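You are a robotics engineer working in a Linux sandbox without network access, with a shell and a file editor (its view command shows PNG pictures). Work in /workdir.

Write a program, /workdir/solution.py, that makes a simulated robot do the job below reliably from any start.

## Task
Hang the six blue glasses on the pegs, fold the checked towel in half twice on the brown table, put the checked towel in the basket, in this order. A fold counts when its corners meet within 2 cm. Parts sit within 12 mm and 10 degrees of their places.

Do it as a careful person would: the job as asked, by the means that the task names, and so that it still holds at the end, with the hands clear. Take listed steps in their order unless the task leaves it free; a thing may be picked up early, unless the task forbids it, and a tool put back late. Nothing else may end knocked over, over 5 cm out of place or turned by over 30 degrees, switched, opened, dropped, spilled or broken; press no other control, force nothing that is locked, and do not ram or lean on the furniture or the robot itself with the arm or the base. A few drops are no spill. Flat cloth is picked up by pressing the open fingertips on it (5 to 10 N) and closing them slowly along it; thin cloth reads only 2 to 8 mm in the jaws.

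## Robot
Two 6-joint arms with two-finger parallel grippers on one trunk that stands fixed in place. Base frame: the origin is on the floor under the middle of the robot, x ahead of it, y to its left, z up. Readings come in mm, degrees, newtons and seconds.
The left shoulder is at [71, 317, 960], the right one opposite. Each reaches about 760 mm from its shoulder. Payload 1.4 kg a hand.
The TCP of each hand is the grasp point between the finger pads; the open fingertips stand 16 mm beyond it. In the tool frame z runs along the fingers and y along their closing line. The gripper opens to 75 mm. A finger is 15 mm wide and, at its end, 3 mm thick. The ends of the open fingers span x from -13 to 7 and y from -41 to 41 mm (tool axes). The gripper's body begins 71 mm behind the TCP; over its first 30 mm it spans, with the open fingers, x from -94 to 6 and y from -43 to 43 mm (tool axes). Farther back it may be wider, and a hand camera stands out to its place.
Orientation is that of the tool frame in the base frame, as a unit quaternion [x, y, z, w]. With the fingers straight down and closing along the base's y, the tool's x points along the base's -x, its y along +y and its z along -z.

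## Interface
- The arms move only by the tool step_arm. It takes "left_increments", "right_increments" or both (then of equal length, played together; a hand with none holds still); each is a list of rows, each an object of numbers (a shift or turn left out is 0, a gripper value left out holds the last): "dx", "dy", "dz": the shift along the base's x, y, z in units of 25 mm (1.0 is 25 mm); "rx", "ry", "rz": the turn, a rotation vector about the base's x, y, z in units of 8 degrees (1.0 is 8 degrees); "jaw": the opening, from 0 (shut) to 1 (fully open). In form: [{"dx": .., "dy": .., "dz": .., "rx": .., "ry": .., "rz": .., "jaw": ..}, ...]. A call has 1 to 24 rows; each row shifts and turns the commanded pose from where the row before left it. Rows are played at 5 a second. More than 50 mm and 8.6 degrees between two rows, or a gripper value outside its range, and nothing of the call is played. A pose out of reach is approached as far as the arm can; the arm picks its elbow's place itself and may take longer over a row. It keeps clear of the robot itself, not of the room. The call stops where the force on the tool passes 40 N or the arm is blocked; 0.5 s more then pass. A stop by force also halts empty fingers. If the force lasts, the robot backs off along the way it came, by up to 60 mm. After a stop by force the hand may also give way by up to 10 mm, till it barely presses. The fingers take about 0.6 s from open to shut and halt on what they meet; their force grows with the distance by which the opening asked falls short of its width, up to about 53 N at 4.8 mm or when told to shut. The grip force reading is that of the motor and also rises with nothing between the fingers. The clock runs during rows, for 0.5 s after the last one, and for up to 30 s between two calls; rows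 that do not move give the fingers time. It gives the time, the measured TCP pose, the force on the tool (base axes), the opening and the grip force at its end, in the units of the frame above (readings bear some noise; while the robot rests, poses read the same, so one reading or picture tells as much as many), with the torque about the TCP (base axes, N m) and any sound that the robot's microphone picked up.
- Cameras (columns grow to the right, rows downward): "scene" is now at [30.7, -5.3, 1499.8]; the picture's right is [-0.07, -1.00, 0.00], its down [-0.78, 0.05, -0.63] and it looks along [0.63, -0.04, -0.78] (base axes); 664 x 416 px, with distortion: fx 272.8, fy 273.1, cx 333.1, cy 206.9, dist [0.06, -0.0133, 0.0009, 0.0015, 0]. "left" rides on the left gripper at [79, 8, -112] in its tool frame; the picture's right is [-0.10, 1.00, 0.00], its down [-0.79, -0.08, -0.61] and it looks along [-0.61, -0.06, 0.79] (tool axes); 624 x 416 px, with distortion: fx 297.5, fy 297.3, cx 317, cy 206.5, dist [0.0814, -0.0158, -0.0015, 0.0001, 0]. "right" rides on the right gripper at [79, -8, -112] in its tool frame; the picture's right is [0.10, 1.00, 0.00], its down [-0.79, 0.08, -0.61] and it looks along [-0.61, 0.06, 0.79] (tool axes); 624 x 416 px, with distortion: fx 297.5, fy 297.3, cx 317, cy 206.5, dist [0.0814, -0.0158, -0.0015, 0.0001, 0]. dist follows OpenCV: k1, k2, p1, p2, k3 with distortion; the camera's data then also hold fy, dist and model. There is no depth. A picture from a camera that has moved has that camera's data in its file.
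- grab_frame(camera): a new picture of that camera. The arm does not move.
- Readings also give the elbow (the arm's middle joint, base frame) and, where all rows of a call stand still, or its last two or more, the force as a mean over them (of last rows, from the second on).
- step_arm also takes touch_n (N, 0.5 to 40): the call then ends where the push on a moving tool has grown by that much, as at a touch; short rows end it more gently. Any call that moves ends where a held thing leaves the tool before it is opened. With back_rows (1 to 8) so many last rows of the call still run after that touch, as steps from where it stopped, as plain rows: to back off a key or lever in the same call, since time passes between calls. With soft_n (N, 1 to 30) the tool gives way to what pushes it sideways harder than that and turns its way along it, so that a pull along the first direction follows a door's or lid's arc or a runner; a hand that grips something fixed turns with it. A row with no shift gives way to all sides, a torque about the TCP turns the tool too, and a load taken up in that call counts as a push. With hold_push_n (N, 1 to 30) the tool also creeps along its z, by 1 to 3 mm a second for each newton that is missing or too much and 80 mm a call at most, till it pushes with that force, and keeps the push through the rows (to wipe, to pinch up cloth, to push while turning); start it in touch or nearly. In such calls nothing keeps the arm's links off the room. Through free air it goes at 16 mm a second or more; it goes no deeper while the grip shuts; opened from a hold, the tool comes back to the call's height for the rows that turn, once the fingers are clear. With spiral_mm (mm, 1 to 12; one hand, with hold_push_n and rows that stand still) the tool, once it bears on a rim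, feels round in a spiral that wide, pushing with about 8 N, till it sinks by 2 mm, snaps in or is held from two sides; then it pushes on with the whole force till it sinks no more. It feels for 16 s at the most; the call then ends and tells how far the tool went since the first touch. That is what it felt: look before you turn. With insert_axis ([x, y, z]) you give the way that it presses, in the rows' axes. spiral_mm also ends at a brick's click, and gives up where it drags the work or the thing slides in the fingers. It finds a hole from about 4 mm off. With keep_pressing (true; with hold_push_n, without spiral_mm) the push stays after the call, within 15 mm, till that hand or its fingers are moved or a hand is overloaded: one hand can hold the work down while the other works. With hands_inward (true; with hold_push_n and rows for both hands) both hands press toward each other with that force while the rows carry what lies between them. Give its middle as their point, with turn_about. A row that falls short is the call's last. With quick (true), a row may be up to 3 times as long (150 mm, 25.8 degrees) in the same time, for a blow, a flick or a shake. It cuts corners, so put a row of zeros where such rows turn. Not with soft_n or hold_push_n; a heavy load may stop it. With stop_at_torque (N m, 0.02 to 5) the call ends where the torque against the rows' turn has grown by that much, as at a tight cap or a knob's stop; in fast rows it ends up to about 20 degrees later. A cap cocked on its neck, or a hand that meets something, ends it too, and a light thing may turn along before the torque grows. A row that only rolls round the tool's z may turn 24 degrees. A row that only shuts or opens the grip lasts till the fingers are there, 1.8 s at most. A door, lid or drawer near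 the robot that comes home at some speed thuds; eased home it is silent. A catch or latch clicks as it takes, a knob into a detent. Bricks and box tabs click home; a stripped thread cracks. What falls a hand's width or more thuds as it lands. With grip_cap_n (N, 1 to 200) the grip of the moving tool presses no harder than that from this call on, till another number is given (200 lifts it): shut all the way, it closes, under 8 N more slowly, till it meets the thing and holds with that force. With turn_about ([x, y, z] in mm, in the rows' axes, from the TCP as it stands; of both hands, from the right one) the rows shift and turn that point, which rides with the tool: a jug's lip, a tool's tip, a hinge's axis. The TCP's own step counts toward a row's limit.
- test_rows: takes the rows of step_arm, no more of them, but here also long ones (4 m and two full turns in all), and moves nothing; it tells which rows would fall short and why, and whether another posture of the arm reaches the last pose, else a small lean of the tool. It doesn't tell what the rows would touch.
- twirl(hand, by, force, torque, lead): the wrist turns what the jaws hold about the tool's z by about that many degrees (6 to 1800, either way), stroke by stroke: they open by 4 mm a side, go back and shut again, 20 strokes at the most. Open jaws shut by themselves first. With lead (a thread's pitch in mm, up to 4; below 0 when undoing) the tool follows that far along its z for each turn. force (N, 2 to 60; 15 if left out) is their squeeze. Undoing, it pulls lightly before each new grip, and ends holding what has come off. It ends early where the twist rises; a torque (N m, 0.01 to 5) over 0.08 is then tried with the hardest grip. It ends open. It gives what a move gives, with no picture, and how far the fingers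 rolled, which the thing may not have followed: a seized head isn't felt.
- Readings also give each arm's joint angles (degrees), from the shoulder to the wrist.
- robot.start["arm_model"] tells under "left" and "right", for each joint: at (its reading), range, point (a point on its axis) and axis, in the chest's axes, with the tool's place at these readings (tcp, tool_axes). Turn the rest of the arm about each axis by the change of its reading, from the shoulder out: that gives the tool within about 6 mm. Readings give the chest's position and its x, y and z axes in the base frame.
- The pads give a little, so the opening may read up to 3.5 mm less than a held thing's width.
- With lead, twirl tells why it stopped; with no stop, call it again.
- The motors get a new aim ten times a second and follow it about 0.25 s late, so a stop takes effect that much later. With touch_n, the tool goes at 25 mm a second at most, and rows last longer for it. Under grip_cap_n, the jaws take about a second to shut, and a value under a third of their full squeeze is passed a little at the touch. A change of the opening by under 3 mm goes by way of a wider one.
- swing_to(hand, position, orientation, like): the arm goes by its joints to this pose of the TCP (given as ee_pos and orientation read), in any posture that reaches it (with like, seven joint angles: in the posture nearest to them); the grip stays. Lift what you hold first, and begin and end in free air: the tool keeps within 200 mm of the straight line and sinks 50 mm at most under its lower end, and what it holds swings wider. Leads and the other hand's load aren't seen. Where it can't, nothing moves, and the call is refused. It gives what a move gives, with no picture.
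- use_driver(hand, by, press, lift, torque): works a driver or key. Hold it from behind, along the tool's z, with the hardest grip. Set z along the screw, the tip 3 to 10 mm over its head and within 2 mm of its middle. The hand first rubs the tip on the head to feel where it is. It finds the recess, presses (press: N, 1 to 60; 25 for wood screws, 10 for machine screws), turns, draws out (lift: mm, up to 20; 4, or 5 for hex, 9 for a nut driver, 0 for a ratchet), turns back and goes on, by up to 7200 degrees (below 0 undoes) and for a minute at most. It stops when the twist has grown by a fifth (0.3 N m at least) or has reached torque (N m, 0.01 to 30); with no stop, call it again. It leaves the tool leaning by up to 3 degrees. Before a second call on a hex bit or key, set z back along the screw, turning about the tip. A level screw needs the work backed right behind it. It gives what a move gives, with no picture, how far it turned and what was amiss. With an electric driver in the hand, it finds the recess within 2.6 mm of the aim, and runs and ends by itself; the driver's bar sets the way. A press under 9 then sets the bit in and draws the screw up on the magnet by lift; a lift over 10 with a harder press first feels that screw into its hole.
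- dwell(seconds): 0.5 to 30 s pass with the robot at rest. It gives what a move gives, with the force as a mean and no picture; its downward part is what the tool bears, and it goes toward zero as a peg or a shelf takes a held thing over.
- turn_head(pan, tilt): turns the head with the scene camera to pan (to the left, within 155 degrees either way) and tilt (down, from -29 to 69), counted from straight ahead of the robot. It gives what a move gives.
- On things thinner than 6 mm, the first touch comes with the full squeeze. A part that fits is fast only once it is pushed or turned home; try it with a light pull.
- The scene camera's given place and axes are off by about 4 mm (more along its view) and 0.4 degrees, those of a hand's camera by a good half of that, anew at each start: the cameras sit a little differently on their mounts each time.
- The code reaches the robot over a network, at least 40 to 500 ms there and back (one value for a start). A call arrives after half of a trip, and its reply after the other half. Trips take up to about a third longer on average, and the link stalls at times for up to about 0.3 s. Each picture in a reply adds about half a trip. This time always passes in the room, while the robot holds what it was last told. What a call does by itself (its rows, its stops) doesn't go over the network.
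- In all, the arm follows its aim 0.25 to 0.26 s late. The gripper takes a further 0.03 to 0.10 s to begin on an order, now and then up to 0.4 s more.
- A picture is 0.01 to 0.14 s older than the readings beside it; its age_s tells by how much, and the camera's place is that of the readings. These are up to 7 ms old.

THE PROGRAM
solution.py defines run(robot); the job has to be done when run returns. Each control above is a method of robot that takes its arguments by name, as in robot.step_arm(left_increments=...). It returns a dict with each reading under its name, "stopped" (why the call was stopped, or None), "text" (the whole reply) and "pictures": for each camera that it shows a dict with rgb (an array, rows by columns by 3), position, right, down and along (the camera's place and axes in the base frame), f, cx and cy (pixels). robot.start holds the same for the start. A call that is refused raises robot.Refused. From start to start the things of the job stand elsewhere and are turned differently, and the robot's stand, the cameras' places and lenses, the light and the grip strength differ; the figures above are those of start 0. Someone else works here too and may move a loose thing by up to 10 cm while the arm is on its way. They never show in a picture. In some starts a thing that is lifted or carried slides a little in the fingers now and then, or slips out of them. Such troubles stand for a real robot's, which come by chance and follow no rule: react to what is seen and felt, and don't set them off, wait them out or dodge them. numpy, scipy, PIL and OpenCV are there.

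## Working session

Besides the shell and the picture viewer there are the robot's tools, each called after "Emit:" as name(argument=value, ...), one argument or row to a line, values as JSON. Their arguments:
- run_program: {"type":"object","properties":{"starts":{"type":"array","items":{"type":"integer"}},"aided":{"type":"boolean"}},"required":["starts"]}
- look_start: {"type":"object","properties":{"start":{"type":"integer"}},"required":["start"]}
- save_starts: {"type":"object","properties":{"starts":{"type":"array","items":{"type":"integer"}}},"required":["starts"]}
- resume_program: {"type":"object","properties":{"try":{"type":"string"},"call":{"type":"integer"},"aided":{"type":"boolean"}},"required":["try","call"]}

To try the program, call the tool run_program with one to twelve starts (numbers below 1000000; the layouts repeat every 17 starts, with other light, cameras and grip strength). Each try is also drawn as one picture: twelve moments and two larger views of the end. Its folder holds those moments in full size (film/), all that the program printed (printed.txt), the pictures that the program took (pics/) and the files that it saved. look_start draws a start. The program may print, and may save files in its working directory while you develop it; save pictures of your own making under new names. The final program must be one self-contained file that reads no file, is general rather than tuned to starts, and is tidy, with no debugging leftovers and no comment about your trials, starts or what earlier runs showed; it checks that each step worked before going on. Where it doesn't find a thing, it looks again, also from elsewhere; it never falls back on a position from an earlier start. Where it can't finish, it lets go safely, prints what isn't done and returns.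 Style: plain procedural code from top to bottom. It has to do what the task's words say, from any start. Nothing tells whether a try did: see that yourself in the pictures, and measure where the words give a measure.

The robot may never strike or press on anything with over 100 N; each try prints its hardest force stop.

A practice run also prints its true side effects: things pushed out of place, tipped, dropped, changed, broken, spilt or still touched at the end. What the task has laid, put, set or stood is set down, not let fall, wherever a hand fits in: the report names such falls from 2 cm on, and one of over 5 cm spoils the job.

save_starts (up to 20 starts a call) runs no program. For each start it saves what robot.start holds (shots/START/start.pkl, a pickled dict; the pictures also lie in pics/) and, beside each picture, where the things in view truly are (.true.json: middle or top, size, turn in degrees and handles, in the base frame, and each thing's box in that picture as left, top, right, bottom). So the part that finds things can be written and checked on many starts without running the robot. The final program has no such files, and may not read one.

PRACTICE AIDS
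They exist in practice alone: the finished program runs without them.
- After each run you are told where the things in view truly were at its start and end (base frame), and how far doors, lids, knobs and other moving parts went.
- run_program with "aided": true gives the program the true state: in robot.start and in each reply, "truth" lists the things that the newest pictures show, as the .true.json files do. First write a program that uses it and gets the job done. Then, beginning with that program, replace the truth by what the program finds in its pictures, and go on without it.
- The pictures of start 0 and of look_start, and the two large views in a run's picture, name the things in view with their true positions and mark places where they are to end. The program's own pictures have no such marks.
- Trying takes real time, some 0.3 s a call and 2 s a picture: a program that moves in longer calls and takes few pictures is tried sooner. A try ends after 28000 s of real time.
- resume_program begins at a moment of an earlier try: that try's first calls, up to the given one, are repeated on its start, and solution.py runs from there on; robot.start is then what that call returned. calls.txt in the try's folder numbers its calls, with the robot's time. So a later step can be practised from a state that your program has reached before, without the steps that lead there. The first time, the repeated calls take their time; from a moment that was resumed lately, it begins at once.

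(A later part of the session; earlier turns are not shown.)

```bash
cd /workdir/dev; cat parts/p1_arm.py parts/p2_cam.py
```

```text
"""Hang six glasses on their pegs, spread and fold the towel twice, lay it in the basket.

Lengths are in mm and angles in degrees, in the robot's base frame.
A pose is a pair (place of the fingertips, rotation matrix of the tool).
"""
import itertools
from types import SimpleNamespace

import cv2
import numpy as np
from scipy import ndimage as ndi
from scipy.optimize import minimize
from scipy.spatial.transform import Rotation

HANDS = ("left", "right")
TABLE = 750.0
UP = np.array([0.0, 0.0, 1.0])
TIP = np.array([5.0, 0.0, 16.0])                            # fingertips in the tool frame
CAMERA = np.array([80.0, 0.0, -135.0])                      # a hand's camera, from the fingertips
TRUNK = (192.0, 892.0)                                      # x and z within which a camera meets the trunk
FULL_JAW = 75.0
POSTURE = np.array([0.0, 30.0, 88.0, 38.0, 90.0, 0.0])      # usual joint angles at work
ELBOW_BEND = 31.0                                           # a straighter arm reads false forces
FRICTION = np.array([0.22, 1.0, 1.0, 0.98, 0.76, 0.85])     # how far each joint trails its aim
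DROOP = np.array([0.0, -0.1, 0.2, 0.15, 0.1, 0.05])         # where it rests without friction
STIFFNESS = np.array([80.0, 80.0, 80.0, 10.0, 10.0, 10.0])  # N m per radian

bot = SimpleNamespace()


class Trouble(Exception):
    """A step cannot be finished."""


class Miss(Exception):
    """One attempt at a step went wrong; another may work."""


# ---------------------------------------------------------------- geometry

def unit(v):
    return np.asarray(v, float) / (np.linalg.norm(v) + 1e-12)


def dist(a, b):
    return float(np.linalg.norm(np.asarray(a, float) - b))


def at(xy, z):
    return np.array([xy[0], xy[1], z], float)


def heading(v):
    return float(np.degrees(np.arctan2(v[1], v[0])))


def toward(angle):
    return np.array([np.cos(np.radians(angle)), np.sin(np.radians(angle))])


def wrap(angle, period=360.0):
    return (angle + period / 2) % period - period / 2


def turn(vector):
    """Rotation matrix of a rotation vector given in degrees."""
    return cv2.Rodrigues(np.radians(np.asarray(vector, float)))[0]


def turn_between(a, b):
    """Rotation vector, in degrees, that takes the axes a to the axes b."""
    return np.degrees(Rotation.from_matrix(b @ a.T).as_rotvec())


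def tool(azimuth, tilt, roll=0.0):
    """Fingers that lean from straight down by tilt, toward azimuth."""
    return turn([0, 0, azimuth]) @ turn([0, 180 - tilt, 0]) @ turn([0, 0, roll])


# ---------------------------------------------------------------- kinematics

def read_arm_model(start, hand):
    model = start["arm_model"][hand]
    chest, axes = np.array(start["chest position"]), np.array(start["chest axes"]).T
    used = [i for i, (low, high) in enumerate(model["range"]) if high > low]
    tool_axes = Rotation.from_matrix(axes @ np.array(model["tool_axes"]).T).as_matrix()
    return SimpleNamespace(
        used=used, zero=np.array(model["at"])[used], range=np.array(model["range"])[used].T,
        points=np.array(model["point"])[used] @ axes.T + chest,
        axes=np.array([unit(axes @ model["axis"][i]) for i in used]),
        tip=axes @ model["tcp"] + chest + tool_axes @ TIP, tool=tool_axes,
        side=np.zeros(6),       # which way each joint last turned, from -1 to 1
        errors=np.zeros(24))    # offset, gain and play of the joints, error of the camera's mount


def chain(hand, q):
    """Pose at the joint angles q, and a point and the axis of each joint."""
    arm = bot.arm[hand]
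    R, shift, points, axes = np.eye(3), np.zeros(3), [], []
    for point, axis, angle in zip(arm.points, arm.axes, q - arm.zero):
        points.append(R @ point + shift)
        axes.append(R @ axis)
        step = turn(axis * angle)
        shift, R = shift + R @ (point - step @ point), R @ step
    return R @ arm.tip + shift, R @ arm.tool, np.array(points), np.array(axes)


def forward(hand, q):
    """Pose at the joint angles q, and the joints' Jacobian (per radian)."""
    tip, R, points, axes = chain(hand, q)
    return tip, R, np.c_[np.cross(axes, tip - points), axes].T


def arm_balls(hand, q):
    """Centres and radii of balls that cover an arm, its gripper's body and its camera."""
    tip, R, points, _ = chain(hand, q)
    spine = [*points[1:5], tip - 135 * R[:, 2]]
    balls = [(a + (b - a) * s, 52) for a, b in zip(spine, spine[1:]) for s in np.linspace(0, 1, 6)]
    balls += [(tip + R @ offset, radius) for offset, radius in (
        ((-40, 25, -105), 42), ((-40, -25, -105), 42), ((-5, 0, -50), 28),
        ((40, 0, -150), 22), (CAMERA, 26))]
    return np.array([np.r_[centre, radius] for centre, radius in balls])


def true_joints(q, side, errors):
    """The angles at which the joints truly stand when they read q."""
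    return q + errors[:6] + errors[6:12] * (q - POSTURE) / 50 - errors[12:18] * side


def read_joints(angles, side, errors):
    """What the joints read when they truly stand at these angles."""
    return POSTURE + (angles - true_joints(POSTURE, side, errors)) / (1 + errors[6:12] / 50)


def bearing(hand, p):
    return heading(np.asarray(p)[:2] - bot.arm[hand].points[0, :2])


def inverse(hand, pose, q=None, margin=3.0):
    """True joint angles for a pose, and by how much they fall short of it."""
    arm = bot.arm[hand]
    if q is None:
        q = np.r_[bearing(hand, pose[0]) * arm.axes[0, 2], POSTURE[1:]]
    low, high = true_joints(arm.range + [[margin], [-margin]], 0, arm.errors)
    low[2] = ELBOW_BEND + 1.5 * margin
    weight = np.array([1, 1, 1, 150, 150, 150.0])
    for _ in range(40):
        p, R, J = forward(hand, q)
        miss = weight * np.r_[pose[0] - p, np.radians(turn_between(R, pose[1]))]
        if np.linalg.norm(miss) < 0.1:
            break
        J = J * weight[:, None]
        step = np.degrees(np.linalg.solve(J.T @ J + 50 * np.eye(6), J.T @ miss))
        stuck = ((q <= low) & (step < 0)) | ((q >= high) & (step > 0))
        if stuck.any():
            J[:, stuck] = 0
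            step = np.degrees(np.linalg.solve(J.T @ J + 50 * np.eye(6), J.T @ miss))
        if np.abs(step).max() < 0.005:
            break
        q = np.clip(q + step * min(1.0, 20 / np.abs(step).max()), low, high)
    return q, float(np.linalg.norm(miss))


def reaches(hand, pose, margin=6.0):
    camera = pose[0] + pose[1] @ CAMERA
    if dist(camera[:2], bot.arm[hand].points[0, :2]) < 104 or (camera[0] < TRUNK[0] and camera[2] < TRUNK[1]):
        return False
    return inverse(hand, pose, margin=margin)[1] < 1


def leaned(hand, p, R):
    """The pose at p with the axes R, leaned outward or inward no more than the arm needs."""
    across = np.cross(at(toward(bearing(hand, p)), 0), UP)
    poses = [(np.asarray(p, float), turn(across * lean) @ R) for lean in
             [*range(0, 80, 5), -8, -16, -24, -32]]
    return next((pose for pose in poses if reaches(hand, pose)), poses[9])


def clearance(poses):
    """The gap between the two arms at these poses."""
    a, b = (arm_balls(hand, inverse(hand, poses[hand])[0]) for hand in HANDS)
    return (np.linalg.norm(a[:, None, :3] - b[:, :3], axis=2) - a[:, 3:] - b[:, 3]).min()


def joints(hand):
    return np.array(bot.now[hand + "_joint angles"], float)[bot.arm[hand].used]


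def angles(hand):
    return true_joints(joints(hand), bot.arm[hand].side, bot.arm[hand].errors)


def where(hand):
    """The true pose of a hand."""
    return forward(hand, angles(hand))[:2]


def width(hand):
    return bot.now[hand + "_width"]


# ---------------------------------------------------------------- motion

def connect(robot):
    bot.robot, bot.now = robot, robot.start
    bot.arm = {hand: read_arm_model(robot.start, hand) for hand in HANDS}
    bot.head_error = np.zeros(6)
    bot.balance = {}
    for hand in HANDS:
        restart_aim(hand, joints(hand), False)


def restart_aim(hand, sent, unsure):
    """Take the place where a hand stands as its aim; sent is what its motors were last told."""
    arm = bot.arm[hand]
    arm.sent, arm.unsure, arm.goal = sent, unsure, angles(hand)
    arm.aim, arm.push = where(hand), np.zeros(3)


def send(targets, jaws=None, **options):
    """Play joint targets, one a row, as the shifts and turns that step_arm takes."""
    count = max(len(qs) for qs in targets.values())
    for first in range(0, count, 24):
        rows = {}
        for hand, qs in targets.items():
            arm = bot.arm[hand]
            poses = [forward(hand, q)[:2] for q in [arm.sent] + qs[first:first + 24]]
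            arm.sent = qs[first:first + 24][-1]
            rows[hand + "_increments"] = []
            for i, ((p0, R0), (p1, R1)) in enumerate(zip(poses, poses[1:])):
                change = np.r_[(p1 - R1 @ TIP - p0 + R0 @ TIP) / 25, turn_between(R0, R1) / 8]
                row = dict(zip(("dx", "dy", "dz", "rx", "ry", "rz"), change.tolist()))
                if jaws and hand in jaws:
                    row["jaw"] = float(np.broadcast_to(jaws[hand], count)[first + i]) / FULL_JAW
                rows[hand + "_increments"].append(row)
        bot.now = bot.robot.step_arm(**rows, **options)
        dbg_call(targets)  #DBG
        if bot.now["stopped"] or "out of reach" in bot.now["text"]:
            for hand in targets:
                restart_aim(hand, joints(hand), True)
            raise Miss(bot.now["stopped"] or "an arm fell short of its pose")


def spring(hand, q, force):
    """How far the aim of the soft joints must lie beyond q to press with this force."""
    return np.degrees(forward(hand, q)[2][:3].T @ force / 1000 / STIFFNESS)


def fit_rows(targets, jaws):
    """Put rows between those that shift or turn more than a row may."""
    count = len(next(iter(targets.values())))
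    parts = np.ones(count, int)
    for hand, qs in targets.items():
        poses = [forward(hand, q)[:2] for q in [bot.arm[hand].sent] + qs]
        for i, ((p0, R0), (p1, R1)) in enumerate(zip(poses, poses[1:])):
            size = max(dist(p0, p1) / 45, np.linalg.norm(turn_between(R0, R1)) / 8.2)
            parts[i] = max(parts[i], int(size) + 1)
    for hand, qs in targets.items():
        before = [bot.arm[hand].sent] + qs
        targets[hand] = [a + (b - a) * (k + 1) / n
                         for a, b, n in zip(before, qs, parts) for k in range(n)]
    return targets, {hand: np.repeat(np.broadcast_to(jaw, count), parts)
                     for hand, jaw in (jaws or {}).items()}


def follow(paths, jaws=None, push=None, **options):
    """Lead the hands along lists of poses, with the joints' friction made up for."""
    targets = {}
    for hand, path in paths.items():
        arm = bot.arm[hand]
        force = np.zeros(3) if push is None else np.asarray(push[hand], float)
        targets[hand] = []
        for i, pose in enumerate(path):
            q, short = inverse(hand, pose, arm.goal)
            if short > 5: dbg("SHORT", hand, pose[0], short, q)  #DBG
            arm.side = np.clip(arm.side + (q - arm.goal) / 0.3, -1, 1)
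            share = min(1.0, (i + 1) / min(3, len(path)))
            sent = (read_joints(q, arm.side, arm.errors) + FRICTION * arm.side - DROOP
                    + spring(hand, q, arm.push + (force - arm.push) * share))
            targets[hand].append(np.clip(sent, arm.range[0] + 2.5, arm.range[1] - 2.5))
            arm.goal = q
        arm.aim, arm.push = path[-1], force
    send(*fit_rows(targets, jaws), **options)


def blend(a, b, share):
    return a[0] + (b[0] - a[0]) * share, turn(turn_between(a[1], b[1]) * share) @ a[1]


def travel(routes, step=35.0, jaws=None, rest=0, **options):
    """Move the hands together in straight legs through poses; step is the mm a row."""
    paths = {hand: [] for hand in routes}
    for leg in range(len(next(iter(routes.values())))):
        ends = {hand: (paths[hand][-1] if leg else bot.arm[hand].aim, route[leg])
                for hand, route in routes.items()}
        count = int(max(max(dist(a[0], b[0]) / step,
                            np.linalg.norm(turn_between(a[1], b[1])) / 6.5)
                        for a, b in ends.values())) + 1
        for hand, (a, b) in ends.items():
            paths[hand] += [blend(a, b, (i + 1) / count) for i in range(count)]
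    follow({hand: path + path[-1:] * rest for hand, path in paths.items()}, jaws, **options)


def go(hand, *route, jaw=None, **options):
    travel({hand: route}, jaws=None if jaw is None else {hand: jaw}, **options)


def raised(pose, by):
    return pose[0] + UP * by, pose[1]


def settle(hands, within=2.5, tries=2):
    """Nudge the joints that keep the hands off their aim."""
    for _ in range(tries):
        targets = {}
        for hand in hands:
            arm = bot.arm[hand]
            p, R, J = forward(hand, angles(hand))
            if dist(p, arm.aim[0]) < within and np.linalg.norm(turn_between(R, arm.aim[1])) < within:
                continue
            miss, held = arm.goal - angles(hand), arm.sent + DROOP - joints(hand)
            onward = miss * arm.side > 0.5 * np.abs(miss)
            effect = np.radians(np.abs(miss)) * np.maximum(np.linalg.norm(J[:3], axis=0), 80)
            off = effect > np.where(onward, 0.8, 1.4)
            arm.side = np.where(off, np.sign(miss), arm.side)
            lead = np.where(onward, held, 0.8 * FRICTION * arm.side)
            sent = read_joints(arm.goal, arm.side, arm.errors) + lead - DROOP
            targets[hand] = [np.where(off, sent, arm.sent)] * 3
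        if not targets:
            return
        send(*fit_rows(targets, None))


def set_jaws(jaws, rows=3):
    """Move the fingers evenly to these openings while the arms keep their aim and push."""
    steps = {hand: np.r_[np.clip(np.linspace(width(hand), jaw, rows + 1)[1:], 0, FULL_JAW), jaw]
             for hand, jaw in jaws.items()}
    # Rows that stand quite still would each wait for the fingers, so the wrist rolls a little.
    rolls = [np.r_[0, 0, 0, 0, 0, 0.3 * ((rows - row) % 2 if row < rows else 0)] for row in range(1, rows + 2)]
    send({hand: [bot.arm[hand].sent + roll for roll in rolls] for hand in jaws}, steps)


def lag(hand):
    """How far a hand stands from its aim."""
    return where(hand)[0] - bot.arm[hand].aim[0]

# ---------------------------------------------------------------- cameras

TABLE_HUE = np.array([0.41, -0.43])     # log(red / green), log(blue / green) of the lit table


def look(camera):
    """A new picture, with the joint readings it was taken at."""
    view = dict(bot.robot.grab_frame(camera=camera)["pictures"][camera], name=camera)
    view["read"] = (np.array(view["position"], float),
                    Rotation.from_matrix([view["right"], view["down"], view["along"]]).as_matrix())
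    view["joints"] = {hand: joints(hand) for hand in HANDS}
    view["sides"] = {hand: bot.arm[hand].side for hand in HANDS}
    view["widths"] = {hand: width(hand) for hand in HANDS}
    add_colours(view)
    return correct(view)


def add_colours(view):
    """Log colour ratios u and v, balanced so that the table has its known hue."""
    rgb = cv2.GaussianBlur(view["rgb"].astype(np.float32), (0, 0), 0.8)
    log = np.log(rgb + 8)
    hue = np.dstack([log[..., 0] - log[..., 1], log[..., 2] - log[..., 1]])
    bright = rgb[::3, ::3, 0] > 60
    samples, mode = hue[::3, ::3][bright], TABLE_HUE
    for radius in (0.25, 0.15, 0.08, 0.06):
        near = np.linalg.norm(samples - mode, axis=1) < radius
        if near.sum() > 100:
            mode = np.median(samples[near], axis=0)
    level = np.median(rgb[::3, ::3, 0][bright][near]) if near.sum() > 100 else 140.0
    if near.sum() > 2500 or view["name"] not in bot.balance:
        bot.balance[view["name"]] = mode, level
    mode, level = bot.balance[view["name"]]
    hue += (TABLE_HUE - mode).astype(np.float32)
    view.update(u=hue[..., 0], v=hue[..., 1], light=rgb / level)


def corrected(view, errors):
    """Place and axes of a camera, given the errors of its arm and of its mount."""
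    place, axes = view["read"]
    place, axes = place + errors[-6:-3] @ axes, turn(errors[-3:]) @ axes
    if view["name"] in HANDS:
        hand = view["name"]
        q, side = view["joints"][hand], view["sides"][hand]
        (p0, R0, _), (p1, R1, _) = forward(hand, q), forward(hand, true_joints(q, side, errors))
        place, axes = p1 + R1 @ R0.T @ (place - p0), axes @ R0 @ R1.T
    return place, axes


def correct(view):
    arm = bot.arm.get(view["name"])
    view["place"], view["axes"] = corrected(view, arm.errors if arm else bot.head_error)
    return view


def project(view, points):
    """Pixels of points; those far outside the view get a pixel outside the picture."""
    X = (np.asarray(points, float) - view["place"]) @ view["axes"].T
    depth = np.maximum(X[..., 2], 1e-6)
    x, y = X[..., 0] / depth, X[..., 1] / depth
    outside = np.hypot(x, y) > 1.8
    x, y = np.where(outside, -1.8, x), np.where(outside, -1.8, y)
    k1, k2, p1, p2, k3 = view["dist"]
    r2 = np.minimum(x * x + y * y, 3.3)
    gain = 1 + r2 * (k1 + r2 * (k2 + r2 * k3))
    return np.stack([view["f"] * (x * gain + 2 * p1 * x * y + p2 * (r2 + 2 * x * x)) + view["cx"],
                     view["fy"] * (y * gain + 2 * p2 * x * y + p1 * (r2 + 2 * y * y)) + view["cy"]], -1)


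def sight_lines(view, pixels):
    """Directions of pixels in the camera's own axes, scaled to a depth of 1."""
    if not len(pixels):
        return np.zeros((0, 3))
    K = np.array([[view["f"], 0, view["cx"]], [0, view["fy"], view["cy"]], [0, 0, 1.0]])
    flat = cv2.undistortPoints(np.asarray(pixels, float).reshape(-1, 1, 2), K,
                               np.array(view["dist"], float))[:, 0]
    return np.c_[flat, np.ones(len(flat))]


def on_level(place, axes, lines, z):
    rays = lines @ axes
    return place + rays * ((z - place[2]) / np.minimum(rays[:, 2], -1e-3))[:, None]


def robot_mask(view):
    """The pixels that the robot itself may cover."""
    mask = np.zeros(view["u"].shape, np.uint8)
    for hand in HANDS:
        q = true_joints(view["joints"][hand], view["sides"][hand], bot.arm[hand].errors)
        tip, R, _ = forward(hand, q)
        half = view["widths"][hand] / 2
        parts = [[(x, side * (half + y), z) for xs, ys, z in (((-14, 4), (-2, 5), 2), ((-30, 8), (-2, 36), -78))
                  for x in xs for y in ys] for side in (-1, 1)]
        parts.append(list(itertools.product((-60, 8), (-62, 62), (-95, -72))))
        for part in parts:
            pixels = project(view, tip + np.array(part) @ R.T)
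            if pixels.min() > -150:
                cv2.fillConvexPoly(mask, cv2.convexHull(pixels.astype(np.int32)), 1)
        for ball in arm_balls(hand, q) if hand != view["name"] else []:
            reach, pixel = dist(ball[:3], view["place"]), project(view, ball[:3])
            depth = (ball[:3] - view["place"]) @ view["axes"][2]
            if depth > 0.5 * reach:
                cv2.circle(mask, pixel.astype(int).tolist(), int(view["f"] * ball[3] * reach / depth ** 2), 1, -1)
    return mask > 0


def plan_grid(centre, half, cell):
    """Points of a square map seen from above; its rows run along x and its columns along y."""
    steps = np.arange(-half, half + cell / 2, cell)
    return np.dstack(np.meshgrid(centre[0] + steps, centre[1] + steps, indexing="ij"))


def from_above(view, layer, grid, z=TABLE, outside=0.0):
    """A layer of a picture, resampled on a map at the height z."""
    pixels = project(view, np.dstack([grid, np.full(grid.shape[:2], z)])).astype(np.float32)
    return cv2.remap(layer.astype(np.float32), pixels[..., 0], pixels[..., 1], cv2.INTER_LINEAR,
                     borderValue=outside)


def disc(radius):
    return cv2.getStructuringElement(cv2.MORPH_ELLIPSE, (2 * int(radius) + 1,) * 2)


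def grown(mask, cells):
    return cv2.dilate(mask.astype(np.uint8), disc(cells)) > 0


def shrunk(mask, cells):
    return cv2.erode(mask.astype(np.uint8), disc(cells)) > 0


def biggest(mask, weight=None):
    labels, count = ndi.label(mask)
    sizes = ndi.sum(mask if weight is None else weight, labels, np.arange(1, count + 1))
    return labels == 1 + np.argmax(sizes) if count else mask


def map_point(grid, cell_index):
    return grid[0, 0] + np.asarray(cell_index, float) * (grid[1, 1] - grid[0, 0])


# ---------------------------------------------------------------- calibration

def table_spots(view):
    """Sight lines to the light spots of the table cloth."""
    grid = plan_grid((600, 50), 640, 2.0)
    plain = np.hypot(view["u"] - 0.39, 0.7 * (view["v"] + 0.44)) < 0.11
    plain = ndi.binary_erosion(ndi.binary_closing(plain, iterations=2), iterations=3)
    known = (from_above(view, plain, grid) > 0.99).astype(np.float32)
    shade = from_above(view, np.log(view["light"][..., :2].sum(2) + 0.05), grid) * known
    fine, coarse = (cv2.GaussianBlur(shade, (0, 0), s) / (cv2.GaussianBlur(known, (0, 0), s) + 1e-3)
                    for s in (2.2, 8))
    spots = (fine - coarse) * known
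    peaks = (spots == ndi.maximum_filter(spots, 13)) & (spots > 0.035)
    peaks &= ndi.distance_transform_edt(known) > 5
    found = []
    for i, j in np.argwhere(peaks[6:-6, 6:-6]):
        patch = np.maximum(spots[i:i + 13, j:j + 13] - 0.5 * spots[i + 6, j + 6], 0)
        point = at(map_point(grid, np.array(ndi.center_of_mass(patch)) + (i, j)), TABLE)
        if unit(view["place"] - point)[2] > 0.3:
            found.append(point)
    return sight_lines(view, project(view, found) if found else [])


def pair_spots(place, axes, lines, marks, within):
    """Pairs (spot of a hand's picture, spot of the scene picture) that lie in the same direction."""
    rays, wanted = lines @ axes, marks - place
    cosine = (rays / np.linalg.norm(rays, axis=1)[:, None]) @ (
        wanted / np.linalg.norm(wanted, axis=1)[:, None]).T
    angle = np.degrees(np.arccos(np.minimum(cosine.max(1), 1)))
    return np.flatnonzero(angle < within), cosine.argmax(1)[angle < within], angle


def first_offsets(hand, views, marks):
    """Joint offsets that give the twist of the tool at which most spots agree."""
    frames = [forward(hand, view["joints"][hand]) for view in views]

    def agreement(twist):
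        total = 0.0
        for view, (tip, R, _) in zip(views, frames):
            spin = turn(R @ twist)
            angle = pair_spots(tip + spin @ (view["read"][0] - tip), view["read"][1] @ spin.T,
                               view["spots"], marks, 0)[2]
            total += np.exp(-(angle / 1.8) ** 2).sum()
        return total - 0.01 * np.dot(twist, twist)

    twist = max(itertools.product(np.arange(-7.5, 8, 1.5), repeat=3), key=agreement)
    J = np.vstack([J / [[8], [8], [8], [0.02], [0.02], [0.02]] for _, _, J in frames])
    wanted = np.concatenate([np.r_[0, 0, 0, R @ twist / 0.02] for _, R, _ in frames])
    return np.linalg.lstsq(J, wanted, rcond=None)[0]


def slopes(function, x, step=0.02):
    """Value of a function and its Jacobian."""
    value = function(x)
    return value, np.array([(function(x + dx) - value) / step for dx in step * np.eye(len(x))]).T


def calibrate(scene, views, tolerance):
    """Find the errors of both arms and of the cameras from spots that two cameras both see."""
    for view in [scene] + views:
        if "spots" not in view:
            view["spots"] = table_spots(view)
    views = [view for view in views if len(view["spots"]) > 1]
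    marks = on_level(*scene["read"], scene["spots"], TABLE)
    spread = np.r_[1, 3, 3, 3, 2, 2, [0.8] * 6, 0.15, 0.1, 0.1, 0.3, 0.3, 0.3, [1.5] * 3, [0.2] * 3]
    usual = np.r_[np.zeros(12), 0.1, 0, 0, 0.2, 0.3, 0.1, np.zeros(6)]
    spread, usual = np.r_[spread, spread, 3, 3, 5, [0.35] * 3], np.r_[usual, usual, np.zeros(6)]
    x = usual.copy()
    for k, hand in enumerate(HANDS):
        own = [view for view in views if view["name"] == hand]
        if len(own) < 3 or len(marks) < 6:
            return False
        x[24 * k:24 * k + 6] = first_offsets(hand, own, marks)

    for within in (3.5, 3.0, 2.5, 2.0, 2.0, 1.6, 1.6):
        normal, pull = np.diag(spread ** -2.0), (usual - x) / spread ** 2
        left_over = {hand: [] for hand in HANDS}
        marks = on_level(*corrected(scene, x[48:]), scene["spots"], TABLE)
        for view in views:
            hand = view["name"]
            used = np.r_[24 * HANDS.index(hand) + np.arange(24), 48:54]
            own, other, _ = pair_spots(*corrected(view, x[used[:24]]), view["spots"], marks, within)

            def misses(errors):
                place, axes = corrected(view, errors[:24])
                X = (on_level(*corrected(scene, errors[24:]), scene["spots"][other], TABLE) - place) @ axes.T
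                q = view["joints"][hand]
                tip = forward(hand, true_joints(q, 0, errors))[0] - forward(hand, q)[0]
                return np.r_[(X - view["spots"][own] * X[:, 2:])[:, :2].ravel(), tip / 10]

            miss, J = slopes(misses, x[used])
            slack = J[:, :6] * 0.15
            weight = np.linalg.inv(np.diag(4 + miss ** 2) + slack @ slack.T)
            normal[np.ix_(used, used)] += J.T @ weight @ J
            pull[used] -= J.T @ weight @ miss
            left_over[hand] += list(np.abs(miss[:-3]))
        x += np.linalg.solve(normal, pull)
    dbg("calib", [(len(m) // 2, round(float(np.median(m)), 2)) for m in left_over.values()], sum(len(v["spots"]) for v in views), len(marks), "\n", x[:24], "\n", x[24:48], x[48:])  #DBG
    for k, hand in enumerate(HANDS):
        bot.arm[hand].errors = x[24 * k:24 * k + 24]
        bot.arm[hand].goal, bot.arm[hand].aim = angles(hand), where(hand)
    bot.head_error = x[48:]
    return all(len(miss) >= 36 and np.median(miss) < tolerance for miss in left_over.values())


def ready_pose(hand):
    """Where a hand waits, clear of the table and of the scene camera's view."""
    side = 1 if hand == "left" else -1
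    return np.array([250.0, 430.0 * side, 1000.0]), tool(30 * side, 25)


def swing_home(hand):
    """Go to the waiting place by the joints, which also makes the motors' aim known again."""
    arm = bot.arm[hand]
    q = read_joints(inverse(hand, ready_pose(hand))[0], 0, arm.errors)
    tip, R, _ = forward(hand, q)
    like = np.zeros(7)
    like[arm.used] = q
    try:
        bot.now = bot.robot.swing_to(hand=hand, position=(tip - R @ TIP).tolist(), like=like.tolist(),
                                     orientation=Rotation.from_matrix(R).as_quat().tolist())
    except bot.robot.Refused:
        dbg("swing refused")  #DBG
        return
    restart_aim(hand, q, bool(bot.now["stopped"]))
    dbg("swing"); dbg_call([hand])  #DBG


def park(hands=HANDS):
    """Rise, and take the hands back to their waiting places."""
    routes = {}
    for hand in hands:
        p, R = bot.arm[hand].aim
        if dist(p, ready_pose(hand)[0]) > 8 or bot.arm[hand].unsure:
            routes[hand] = [leaned(hand, at(p, max(p[2], 890)), R), ready_pose(hand)]
    try:
        if routes:
            travel(routes, step=44, rest=1)
    except Miss:
        pass
    for hand in 2 * list(hands):
        if bot.arm[hand].unsure:
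            swing_home(hand)


def survey():
    """Look at the table from many postures, and calibrate the arms and the cameras with it."""
    travel({hand: [ready_pose(hand)] for hand in HANDS}, step=44)
    bot.now = bot.robot.turn_head(pan=6, tilt=52)
    bot.first_scene, bot.views = look("scene"), []
    stops = [(400, 430, 950, 12, 0, 0), (450, 330, 910, 22, 12, 15), (390, 200, 950, 14, -12, -18),
             (470, 60, 920, 30, 10, 20), (380, -20, 905, 16, 25, -5), (420, 120, 905, 24, -10, 0),
             (500, 400, 930, 40, 0, -15), (400, 300, 905, 6, 14, 12)]
    for again in (0, 1):
        for x, y, z, tilt, yaw, roll in stops:
            places = {"left": np.array([x + 30 * again, y, z]),
                      "right": np.array([x + 30 * again, y - 370, z])}
            travel({hand: [(p, tool(bearing(hand, p) + yaw, tilt + 6 * again + 10 * (p[1] > 0 and hand == "right"), roll))]
                    for hand, p in places.items()}, step=44, rest=2)
            bot.views += [look(hand) for hand in HANDS]
        if calibrate(bot.first_scene, bot.views, 2.2 + again):
            return
    raise Trouble("the cameras do not agree on where the table is")
```

```bash
cd /workdir/dev; cat parts/p3_glass.py parts/p4_towel_see.py
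```

```text
# ---------------------------------------------------------------- seeing the glasses and the stand

GLASS = ((28.4, 0.0), (25.45, 47.5), (22.5, 95.0))      # radius at each height, rim down
PEG = ((21.7, 0.0), (15.0, 64.0), (11.0, 69.0))
PLATE = TABLE + 6
RING = np.array([at(toward(angle), 0) for angle in range(0, 360, 15)])


def solid(foot, profile, axes=np.eye(3)):
    return foot + np.vstack([RING * radius + UP * height for radius, height in profile]) @ axes.T


def on_stand(stand, points):
    """Points given in the axes of the stand (x, y, turn), in the base frame."""
    return at(stand, PLATE) + np.array(points, float) @ turn([0, 0, stand[2]]).T


def pegs(stand):
    return on_stand(stand, list(itertools.product((-36.25, 36.25), (-72, 0, 72), [0])))


def stand_solids(stand):
    plate = on_stand(stand, list(itertools.product((-69.5, 69.5), np.linspace(-110, 110, 4), (-6, 0))))
    return [plate] + [solid(peg, PEG) for peg in pegs(stand)]


def paint(view, solids):
    """The pixels that these convex solids cover."""
    mask = np.zeros(view["u"].shape, np.uint8)
    for points in solids:
        X = (points - view["place"]) @ view["axes"].T
        points = points[np.hypot(X[:, 0], X[:, 1]) < 1.8 * X[:, 2]]
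        if len(points) > 5:
            hull = cv2.convexHull(project(view, points).astype(np.float32))[:, 0]
            out = hull - hull.mean(0)
            hull -= 0.5 * out / (np.linalg.norm(out, axis=1)[:, None] + 1e-6)
            cv2.fillConvexPoly(mask, np.round(hull * 16).astype(np.int32), 1, shift=4)
    return mask


def evidence(view):
    """For each pixel, from -1 to 1, whether it shows a blue glass and whether the red stand."""
    u, v, free = view["u"], view["v"], ~robot_mask(view)
    blue = np.clip((v - u - 0.12) / 0.2, -1, 1)
    blue = np.where(view["light"][..., 2] > 0.25, blue, np.minimum(blue, -0.3))
    red = np.clip(np.minimum(u - 0.55, u + v - 0.28) / 0.12, -1, 1)
    return (blue * free).astype(np.float32), (red * (free & ~grown(blue > 0, 2))).astype(np.float32)


def fit(view, layer, solids_of, guess, spread):
    """The values near guess whose solids best cover the layer, and their share of agreement."""
    guess, spread = np.array(guess, float), np.array(spread, float)
    size = np.sqrt(paint(view, solids_of(guess)).sum() + 100.0)

    def cost(x):
        mask = paint(view, solids_of(guess + x * spread))
        return 0.3 * x @ x - cv2.mean(layer, mask)[0] * cv2.countNonZero(mask) / size

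    x = np.zeros(len(guess))
    for step in (0.8, -0.3):
        simplex = x + np.vstack([0 * x, step * np.eye(len(x))])
        x = minimize(cost, x, method="Nelder-Mead",
                     options=dict(initial_simplex=simplex, xatol=0.03, fatol=0.05, maxfev=120)).x
    under = layer[paint(view, solids_of(guess + x * spread)) > 0]
    return guess + x * spread, float(under.sum() / (np.abs(under).sum() + 0.15 * len(under) + 20))


def fit_glass(view, blue, guess, others, spread=10):
    """Foot of the glass near guess, and how well it agrees with the picture."""
    layer = np.where(paint(view, [solid(foot, GLASS) for foot in others]) > 0, np.minimum(blue, 0), blue)
    xy, share = fit(view, layer, lambda xy: [solid(at(xy, guess[2]), GLASS)], guess[:2], (spread, spread))
    return at(xy, guess[2]), share


def find_stand(view, red):
    grid = plan_grid((550, 300), 400, 4.0)
    cover = cv2.blur(from_above(view, red, grid, PLATE), (55, 35))
    xy = grid[np.unravel_index(cover.argmax(), cover.shape)]
    guesses = [np.r_[xy, angle] for angle in (0, 60, -60)] + bot.stands[-1:]
    fits = [fit(view, red, stand_solids, guess, (25, 25, 15)) for guess in guesses]
    return max(fits, key=lambda found: red[paint(view, stand_solids(found[0])) > 0].sum())


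def find_glasses(view, blue, known):
    """Feet of all glasses that stand in view, beginning with the known ones."""
    grid, glasses = plan_grid((550, 250), 450, 3.0), list(known)
    while len(glasses) < 6:
        layer = np.where(paint(view, [solid(foot, GLASS) for foot in glasses]) > 0, np.minimum(blue, 0), blue)
        score = sum(cv2.filter2D(from_above(view, layer, grid, TABLE + 4 + height), -1,
                                 disc(radius / 3) / disc(radius / 3).sum()) for radius, height in GLASS)
        for foot in glasses:
            score[np.linalg.norm(grid - foot[:2], axis=2) < 45] = -1
        if score.max() < 0.5:
            break
        glasses.append(at(grid[np.unravel_index(score.argmax(), score.shape)], TABLE + 4))
        for i in 2 * list(range(len(glasses) - 1, len(known) - 1, -1)):
            if dist(glasses[i], glasses[-1]) < 140:
                glasses[i] = fit_glass(view, blue, glasses[i], glasses[:i] + glasses[i + 1:], 20)[0]
    return glasses


def glass_scene(view):
    """The loose glasses and the numbers of the pegs that bear one."""
    blue, red = evidence(view)
    stand, share = find_stand(view, red)
    if share < 0.3:
        raise Miss("the stand is not to be seen")
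    if not bot.stands or np.abs(stand - bot.stands[-1]).max() > 5:
        bot.stands.append(stand)
        bot.stand = None
    places = pegs(stand)
    taken = []
    for i, peg in enumerate(places):
        tops = project(view, solid(peg, ((16, 95), (8, 95), (12, 60)))).round().astype(int)
        under = blue[np.clip(tops[:, 1], 0, len(blue) - 1), np.clip(tops[:, 0], 0, blue.shape[1] - 1)]
        if (under > 0).mean() > 0.85:
            taken.append(i)
    loose = find_glasses(view, blue, places[taken])[len(taken):]
    dbg("scene: stand", stand, share, "taken", taken, "loose", np.array(loose).tolist() and np.array(loose)[:, :2].round().tolist())  #DBG
    return loose, taken


# ---------------------------------------------------------------- hanging the glasses

HOLD = np.array([-8.0, 0.0, -26.0])     # from the fingertips to where a glass's axis is gripped
TAPER = 0.124                           # of a glass's width, for each mm of its height
GRIP_HEIGHT = 77.0                      # above the rim
CARRY = 868.0                           # height of a carried rim: above all other glasses
JAW_AT_TRAY, JAW_AT_STAND = 69.0, 61.0


def glass_pose(foot, R):
    return foot + UP * GRIP_HEIGHT - R @ HOLD, R


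def hand_gap(pose, opening, posts):
    """The gap between a hand and upright posts (x, y, radius, top)."""
    balls = [(x, side * (opening + thick) / 2, z, thick / 2) for side in (-1, 1) for x in (-14, -2)
             for z, thick in ((0, 3), (-15, 8), (-30, 14), (-50, 23))]
    balls += [(x, y, -100, 16) for x in (-85, -45, -10) for y in (-45, 0, 45)]
    balls = np.array(balls + [(40, 0, -150, 22), (*CAMERA, 26), (0, 0, -150, 45)], float)
    centres, posts = pose[0] + balls[:, :3] @ pose[1].T, np.array(list(posts) + [(0, 0, 2000, TABLE - 20)])
    beside = np.linalg.norm(centres[:, None, :2] - posts[:, :2], axis=2) - posts[:, 2]
    above = centres[:, 2:] - posts[:, 3]
    gaps = np.where((beside > 0) & (above > 0), np.hypot(beside, above), np.maximum(beside, above))
    return (gaps - balls[:, 3:]).min()


def best_axes(foot, tilt, opening, posts):
    """The roomiest way to hold a glass at foot with this tilt: its merit and the tool's axes."""
    ways = []
    for yaw in (0, -10, 10, -20, 20, -32, 32, -45, 45, -60, 60):
        R = tool(bearing("left", foot) + yaw, tilt)
        ways.append((min(hand_gap(glass_pose(foot, R), opening, posts), 16) - abs(yaw) / 12, R))
    for merit, R in sorted(ways, key=lambda way: -way[0]):
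        if all(reaches("left", glass_pose(at(foot, z), R)) for z in (CARRY, foot[2])):
            return merit, R
    return -100.0, None


def plan_carry(loose, taken):
    """Which glass goes on which peg next, and the tool's axes at either end."""
    places, plans = pegs(bot.stand), []
    outer = np.sign(bearing("left", bot.stand))
    peg = max(set(range(6)) - set(taken), key=lambda i: 4 * places[i][0] + outer * places[i][1])

    def posts(glass):
        return ([(*foot[:2], 25, foot[2] + 95) for foot in loose + list(places[taken]) if foot is not glass]
                + [(*places[i][:2], 17, PLATE + 69) for i in range(6) if i != peg])

    tilts = [tilt for tilt in range(5, 66, 5) if best_axes(places[peg], tilt, JAW_AT_STAND, [])[1] is not None]
    for tilt, glass in itertools.product(tilts[:5], loose):
        room, pick = best_axes(glass, tilt, JAW_AT_TRAY, posts(glass))
        more_room, put = best_axes(places[peg], tilt, JAW_AT_STAND, posts(glass))
        if pick is not None and put is not None:
            merit = min(room, more_room) + (room + more_room) / 4 - abs(tilt - 10) / 5 - glass[0] / 30 + outer * glass[1] / 60
            plans.append((merit, glass, peg, pick, put))
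            if merit >= max(plan[0] for plan in plans): best = (room, more_room, tilt, peg, glass)  #DBG
    if not plans:
        raise Trouble("a glass or its peg is out of reach")
    dbg("plan", *best)  #DBG
    return max(plans, key=lambda plan: plan[0])[1:]


def measure_stand():
    """The stand's place as the left hand's own camera sees it."""
    seen, found = bot.stands[-1], []
    azimuth = bearing("left", seen)
    for back, height, tilt in ((135, 905, 28), (75, 895, 38)):
        go("left", leaned("left", at(seen[:2] - back * toward(azimuth), height), tool(azimuth, tilt)),
           jaw=FULL_JAW, step=44, rest=2)
        view = look("left")
        x, share = fit(view, evidence(view)[1], lambda x: [points + UP * x[3] for points in stand_solids(x)],
                       np.r_[seen, 0], (8, 8, 1.5, 3))
        dbg("stand", x - np.r_[seen, 0], share)  #DBG
        found += [x[:3]] if share > 0.3 else []
    if not found:
        raise Miss("the stand is not where it was")
    return np.mean(found, axis=0)


def glass_slide():
    """How far the held glass has slid down; the fingers close along its taper as it does."""
    if width("left") < 40:
        raise Miss("the glass slipped out of the fingers")
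    slid = max(bot.grip - width("left"), 0) / TAPER
    bot.held, bot.grip = bot.held - UP @ where("left")[1] * slid, width("left")
    return slid


def pick_glass(glass, R, others):
    """Look at the glass from close by, grip it and lift it. Gives the place it stood at."""
    outward = at(toward(heading(R[:, 1]) - 90), 0)
    go("left", leaned("left", at(glass, 915) - 25 * outward, tool(heading(outward), 12)),
       jaw=JAW_AT_TRAY, step=44, rest=2)
    view = look("left")
    blue = evidence(view)[0]
    others = [fit_glass(view, blue, foot, [glass] + others[:i] + others[i + 1:], 5)[0]
              if dist(foot, glass) < 140 else foot for i, foot in enumerate(others)]
    foot, share = fit_glass(view, blue, glass, others)
    dbg("glass", glass, foot - glass, share)  #DBG
    if share < 0.6 or dist(foot, glass) > 18:
        raise Miss("the glass is not where it was")
    pose = glass_pose(foot, R)
    go("left", raised(pose, 70), raised(pose, 45), step=25)
    go("left", pose, step=14, rest=2)
    if lag("left")[2] > 10:
        raise Miss("the fingers met something beside the glass")
    settle(["left"], within=7, tries=1)
    set_jaws({"left": 0}, rows=5)
    if not 43 < width("left") < 58:
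        raise Miss("the glass is not in the fingers")
    tip, axes = where("left")
    bot.held, bot.grip = (foot - tip) @ axes, width("left")
    go("left", raised(pose, 25), step=10)
    go("left", raised(pose, CARRY - foot[2] + 4), step=25)
    return foot


def see_held_glass(view, blue, R, others):
    """Where the held glass's foot is, in the tool frame; the glass stood upright at the axes R."""
    tip, axes = where("left")
    seen_through = [(0.98 * radius, height) for radius, height in GLASS]

    def placed(x):
        upright, pitch, across = axes @ R.T, turn(axes[:, 1] * x[3]), axes[:, 1]
        shift = np.cross(across, upright[:, 2]) * x[0] + across * x[1] + upright[:, 2] * x[2]
        return tip + axes @ HOLD + pitch @ axes @ (bot.held - HOLD) + shift, pitch @ upright

    layer = np.where(paint(view, [solid(foot, GLASS) for foot in others]) > 0, np.minimum(blue, 0), blue)
    x, share = fit(view, layer, lambda x: [solid(placed(x)[0], seen_through, placed(x)[1])],
                   np.zeros(4), (4, 2, 5, 4))
    dbg("held", x, share)  #DBG
    return (placed(x)[0] - tip) @ axes


def lower_glass(place, R):
    """Set the held glass down at a place and leave it. Tells whether it got all the way down."""
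    def pose(height):
        return at(place, height) - R @ bot.held, R

    go("left", pose(CARRY), pose(PLATE + 86), step=18, rest=2)
    settle(["left"], within=6, tries=1)
    for height in (PLATE + 45, place[2] - 3):
        go("left", pose(height), step=12, rest=2)
        if lag("left")[2] > 14:
            go("left", pose(CARRY), step=18)
            return False
    set_jaws({"left": JAW_AT_STAND}, rows=4)
    go("left", pose(place[2] + 30), step=12)
    go("left", pose(place[2] + 85), step=25)
    return True


def put_glass(peg, R, others):
    """Check the grip and the stand from close by, and let the held glass down over a peg."""
    outward, place = at(toward(heading(R[:, 1]) - 90), 0), pegs(bot.stand)[peg]
    ahead = at(place, CARRY + 4) - 50 * outward - R @ bot.held, R
    go("left", *[leaned("left", *raised(pose, 24)) for pose in (bot.arm["left"].aim, ahead)], ahead, step=28, rest=2)
    glass_slide()
    view = look("left")
    blue, red = evidence(view)
    bot.held = see_held_glass(view, blue, R, others)
    under = red[paint(view, stand_solids(bot.stand)) > 0]
    dbg("stand agrees", under.sum() / (np.abs(under).sum() + 1500))  #DBG
    return under.sum() > -0.25 * (np.abs(under).sum() + 1500) and lower_glass(place, R)


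def hang_one_glass():
    """Hang the next glass. Tells whether all of them hang already."""
    park(["left"])
    loose, taken = glass_scene(look("scene"))
    if len(taken) == 6:
        return True
    if not loose:
        raise Miss("a glass is missing")
    if bot.stand is None:
        bot.stand = measure_stand()
    if bot.tray_seen is None:
        bot.tray_seen = np.mean(loose, axis=0)[:2]
    glass, peg, pick, put = plan_carry(loose, taken)
    others = [foot for foot in loose if foot is not glass] + list(pegs(bot.stand)[taken])
    foot = pick_glass(glass, pick, others)
    if glass_slide() > 14 or not put_glass(peg, put, others):
        dbg("PUT BACK")  #DBG
        bot.stand = None
        lower_glass(foot, pick)
    return False


def hang_glasses():
    bot.stands, bot.tray, bot.tray_seen = [], None, None
    for _ in range(16):
        try:
            if hang_one_glass():
                return
        except Miss as miss:
            dbg("MISS", miss)  #DBG
            set_jaws({"left": JAW_AT_TRAY})
    raise Trouble("not all glasses hang on their pegs")


# ---------------------------------------------------------------- seeing the towel and what stands round it

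LONG, SHORT = 376.0, 280.0                                  # the open towel
CHECK = 36.0                                                # the period of its pattern
BASKET, TRAY = (130.0, 140.0, 50.0), (90.0, 130.0, 10.0)    # half length, half width, height


def rim(place, size, z):
    """Points round a box that stands at (x, y, turn), at the height z."""
    steps = np.linspace(-1, 1, 21)
    ring = [(a, b, 0) for a in steps for b in steps if max(abs(a), abs(b)) == 1]
    return at(place, z) + (np.array(ring) * size) @ turn([0, 0, place[2]]).T


def box(place, size):
    return np.vstack([rim(place, size, TABLE), rim(place, size, TABLE + size[2])])


def find_box(view, layer, size, around, half):
    """The place (x, y, turn) of the box that shows in a layer, and its share of agreement."""
    layer = (layer * ~robot_mask(view)).astype(np.float32)
    grid = plan_grid(around, half, 5.0)
    cover = cv2.blur(from_above(view, layer, grid, TABLE + size[2] / 2), (int(size[1] / 2.8), int(size[0] / 2.8)))
    xy = grid[np.unravel_index(cover.argmax(), cover.shape)]
    fits = [fit(view, layer, lambda x: [box(x, size)], np.r_[xy, angle], (25, 25, 15)) for angle in (0, 30, -30)]
    return max(fits, key=lambda found: layer[paint(view, [box(found[0], size)]) > 0].sum())


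def find_basket(view):
    u, v, light = view["u"], view["v"], view["light"][..., 1]
    straw = np.clip(np.minimum.reduce([0.28 - u, -0.24 - v, u - v - 0.34]) / 0.06, -1, 1)
    straw = np.where(light > 0.5, straw, np.minimum(straw, 0))
    place, share = find_box(view, straw, BASKET, (480, -300), 330)
    dbg("basket", place, share)  #DBG
    if share < 0.4:
        raise Miss("the basket is not to be seen")
    return place


def find_tray(view):
    u, v = view["u"], view["v"]
    white = np.clip(np.minimum(0.2 - u, 0.5 - (u - v)) / 0.08, -1, 1)
    white[paint(view, [solid(foot, GLASS) for foot in pegs(bot.stands[-1])]) > 0] = 0
    place, share = find_box(view, white, TRAY, bot.tray_seen, 190)
    dbg("tray", place, share)  #DBG
    return place


def find_edge(view):
    """The x of the table's near edge."""
    grid = plan_grid((500, 50), 450, 3.0)[:, 50:250]
    known = from_above(view, robot_mask(view), grid, outside=1.0) < 0.01
    lit = (np.hypot(view["u"] - 0.4, view["v"] + 0.44) < 0.12) & (view["light"][..., 0] > 0.72)
    share = ((from_above(view, lit, grid) > 0.5) & known).sum(1) / np.maximum(known.sum(1), 40)
    return grid[np.argmax(ndi.minimum_filter1d(share, 15, origin=-7) > 0.2), 0, 0]


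def choose_site(view):
    """The roomiest place for the open towel: the middle of its near hem, and its heading."""
    if bot.tray is None:
        bot.edge, bot.tray = find_edge(view), find_tray(view)
    bot.basket = find_basket(view)
    things = np.vstack([box(bot.tray, TRAY), stand_solids(bot.stands[-1])[0],
                        box(bot.basket, np.add(BASKET, 12))])[:, :2]
    sites, near = [], max(bot.edge + 36, 308)
    for y, yaw in itertools.product(range(-150, 250, 5), range(-8, 9, 2)):
        hem = np.array([near + LONG / 2 * abs(toward(yaw)[1]), y])
        local = (things - hem) @ np.c_[toward(yaw), toward(yaw + 90)]
        gap = (np.abs(local - (SHORT / 2, 0)) - (SHORT / 2, LONG / 2)).max(axis=1).min()
        sites.append((min(gap, 18) + min(gap, 50) / 5 - 1.2 * abs(yaw) - abs(y) / 20, hem, yaw, gap))
    _, hem, yaw, gap = max(sites, key=lambda site: site[0])
    bot.site = SimpleNamespace(hem=hem, yaw=yaw, out=toward(yaw), left=toward(yaw + 90))
    dbg("site", bot.edge, hem, yaw, gap)  #DBG


def on_site(out, left=0.0):
    return bot.site.hem + bot.site.out * out + bot.site.left * left


def towel_map(view, centre, half, cell, z=TABLE + 2):
    """The towel seen from above: its grid, its mask and the cells where it cannot be told."""
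    grid = plan_grid(centre, half, cell)
    u, v = view["u"], view["v"]
    things = [box(bot.tray, TRAY)] + stand_solids(bot.stands[-1]) + [solid(foot, GLASS) for foot in pegs(bot.stands[-1])]
    hidden = from_above(view, robot_mask(view), grid, z, outside=1.0) > 0.01
    hidden |= grown(from_above(view, paint(view, things), grid, z) > 0.5, 7 / cell) | (grid[..., 0] < bot.edge + 2)
    other = (v - u > 0.25) & (v > 0.05)
    yellow = u - v - np.interp(view["light"][..., 1], (0.8, 1.05), (0.58, 0.36))
    cloth = np.maximum.reduce([(v + 0.22) * 2, -yellow, u - 0.6])
    cloth = (from_above(view, np.where(other, -0.3, np.clip(cloth, -0.3, 0.3)), grid, z, -1.0) > 0) & ~hidden
    red = (from_above(view, (u > 0.24) & ((v > -0.19) | (u > 0.55)) & (u + v > 0.1), grid, z) > 0.5) & ~hidden
    pale = (from_above(view, (u < 0.12) & (yellow < -0.06) & ~other, grid, z) > 0.5) & ~hidden
    red &= ~grown(shrunk(red, 24 / cell), 32 / cell) & grown(pale, 16 / cell)
    cloth = shrunk(grown(cloth & grown(red, 48 / cell), 3 / cell), 3 / cell)
    cloth = grown(shrunk(ndi.binary_fill_holes(cloth), 2 / cell), 2 / cell)
    dye = from_above(view, u - np.log(view["light"][..., 1] + 0.05), grid, z)
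    return SimpleNamespace(grid=grid, cell=cell, mask=biggest(cloth, red), unknown=hidden, dye=dye)


def outline(towel):
    """The towel's outline in steps of 1 mm, and where it is truly seen."""
    contours = cv2.findContours(towel.mask.astype(np.uint8), cv2.RETR_EXTERNAL, cv2.CHAIN_APPROX_NONE)[0]
    if not contours or len(contours[0]) * towel.cell < 80:
        return np.zeros((0, 2)), np.zeros(0, bool)
    cells = contours[0][:, 0, ::-1]
    doubtful = grown(np.pad(towel.unknown[1:-1, 1:-1], 1, constant_values=True), 4 / towel.cell)
    line = ndi.gaussian_filter1d(map_point(towel.grid, cells), 1.5 / towel.cell, axis=0, mode="wrap")
    along = np.r_[0, np.cumsum(np.linalg.norm(np.diff(line, axis=0), axis=1))]
    steps = np.arange(along[-1])
    return (np.array([np.interp(steps, along, column) for column in line.T]).T,
            np.interp(steps, along, doubtful[tuple(cells.T)]) == 0)


def fit_line(points):
    """A point and the direction of the line through points, and how far they stray from it."""
    middle = points.mean(0)
    _, spread, axes = np.linalg.svd(points - middle, full_matrices=False)
    return middle, axes[0] * np.sign(axes[0] @ (points[-1] - points[0])), spread[1] / len(points) ** 0.5


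def tips(towel, span=40):
    """The pointed places of the towel's outline."""
    line, seen = outline(towel)
    if len(line) < 3 * span:
        return []
    before, after = np.roll(line, span // 2, 0) - line, np.roll(line, -span // 2, 0) - line
    turning = np.sign(cv2.contourArea(line.astype(np.float32), True))
    opening = (turning * (np.arctan2(*before.T[::-1]) - np.arctan2(*after.T[::-1]))) % (2 * np.pi)
    found = []
    for i in np.flatnonzero((opening == ndi.minimum_filter1d(opening, span, mode="wrap")) & (opening < 2.6)):
        if not seen.take(range(i - span * 3 // 4, i + span * 3 // 4), mode="wrap").all():
            continue
        (a, da, stray_a), (b, db, stray_b) = (
            fit_line(line.take(i + way * np.arange(7, span), 0, mode="wrap")) for way in (-1, 1))
        angle = np.degrees(np.arccos(np.clip(da @ db, -1, 1)))
        tip = SimpleNamespace(at=line[i], inward=unit(unit(a - line[i]) + unit(b - line[i])), angle=angle,
                              edges=(da, db), stray=max(stray_a, stray_b), blunt=20.0)
        if 25 < angle < 150:
            meeting = a + da * np.linalg.solve(np.c_[da, -db], b - a)[0]
            tip.blunt = dist(meeting, line[i])
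            if tip.blunt < 8:
                tip.at = meeting
        found.append(tip)
    return found


def corner_near(towel, point, inward, within=30):
    """The square corner of the outline that lies near point, or None."""
    found = [tip.at for tip in tips(towel) if dist(tip.at, point) < within and tip.inward @ unit(inward) > 0.85
             and abs(tip.angle - 90) < 16 and tip.blunt < 7]
    return min(found, key=lambda corner: dist(corner, point), default=None)


def on_map(towel, layer, points):
    return ndi.map_coordinates(layer, np.moveaxis((points - towel.grid[0, 0]) / towel.cell, -1, 0), order=1, mode="nearest")


def frame_of(towel):
    """The least rectangle round the towel, and the share of the open towel's area that it covers."""
    cells = np.argwhere(towel.mask).astype(np.float32)
    if len(cells) * towel.cell ** 2 < 3000:
        raise Miss("the towel is not to be seen")
    corners = map_point(towel.grid, cv2.boxPoints(cv2.minAreaRect(cells)))
    short, long = sorted((corners[1] - corners[0], corners[2] - corners[1]), key=np.linalg.norm)
    frame = SimpleNamespace(middle=corners.mean(0), long=np.linalg.norm(long), short=np.linalg.norm(short),
                            along=unit(long) * (1 if long[1] > 0 else -1), corners=corners,
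                            area=len(cells) * towel.cell ** 2 / (LONG * SHORT))
    frame.across = np.array([frame.along[1], -frame.along[0]])
    frame.filled = frame.area * LONG * SHORT / (frame.long * frame.short)
    return frame
```

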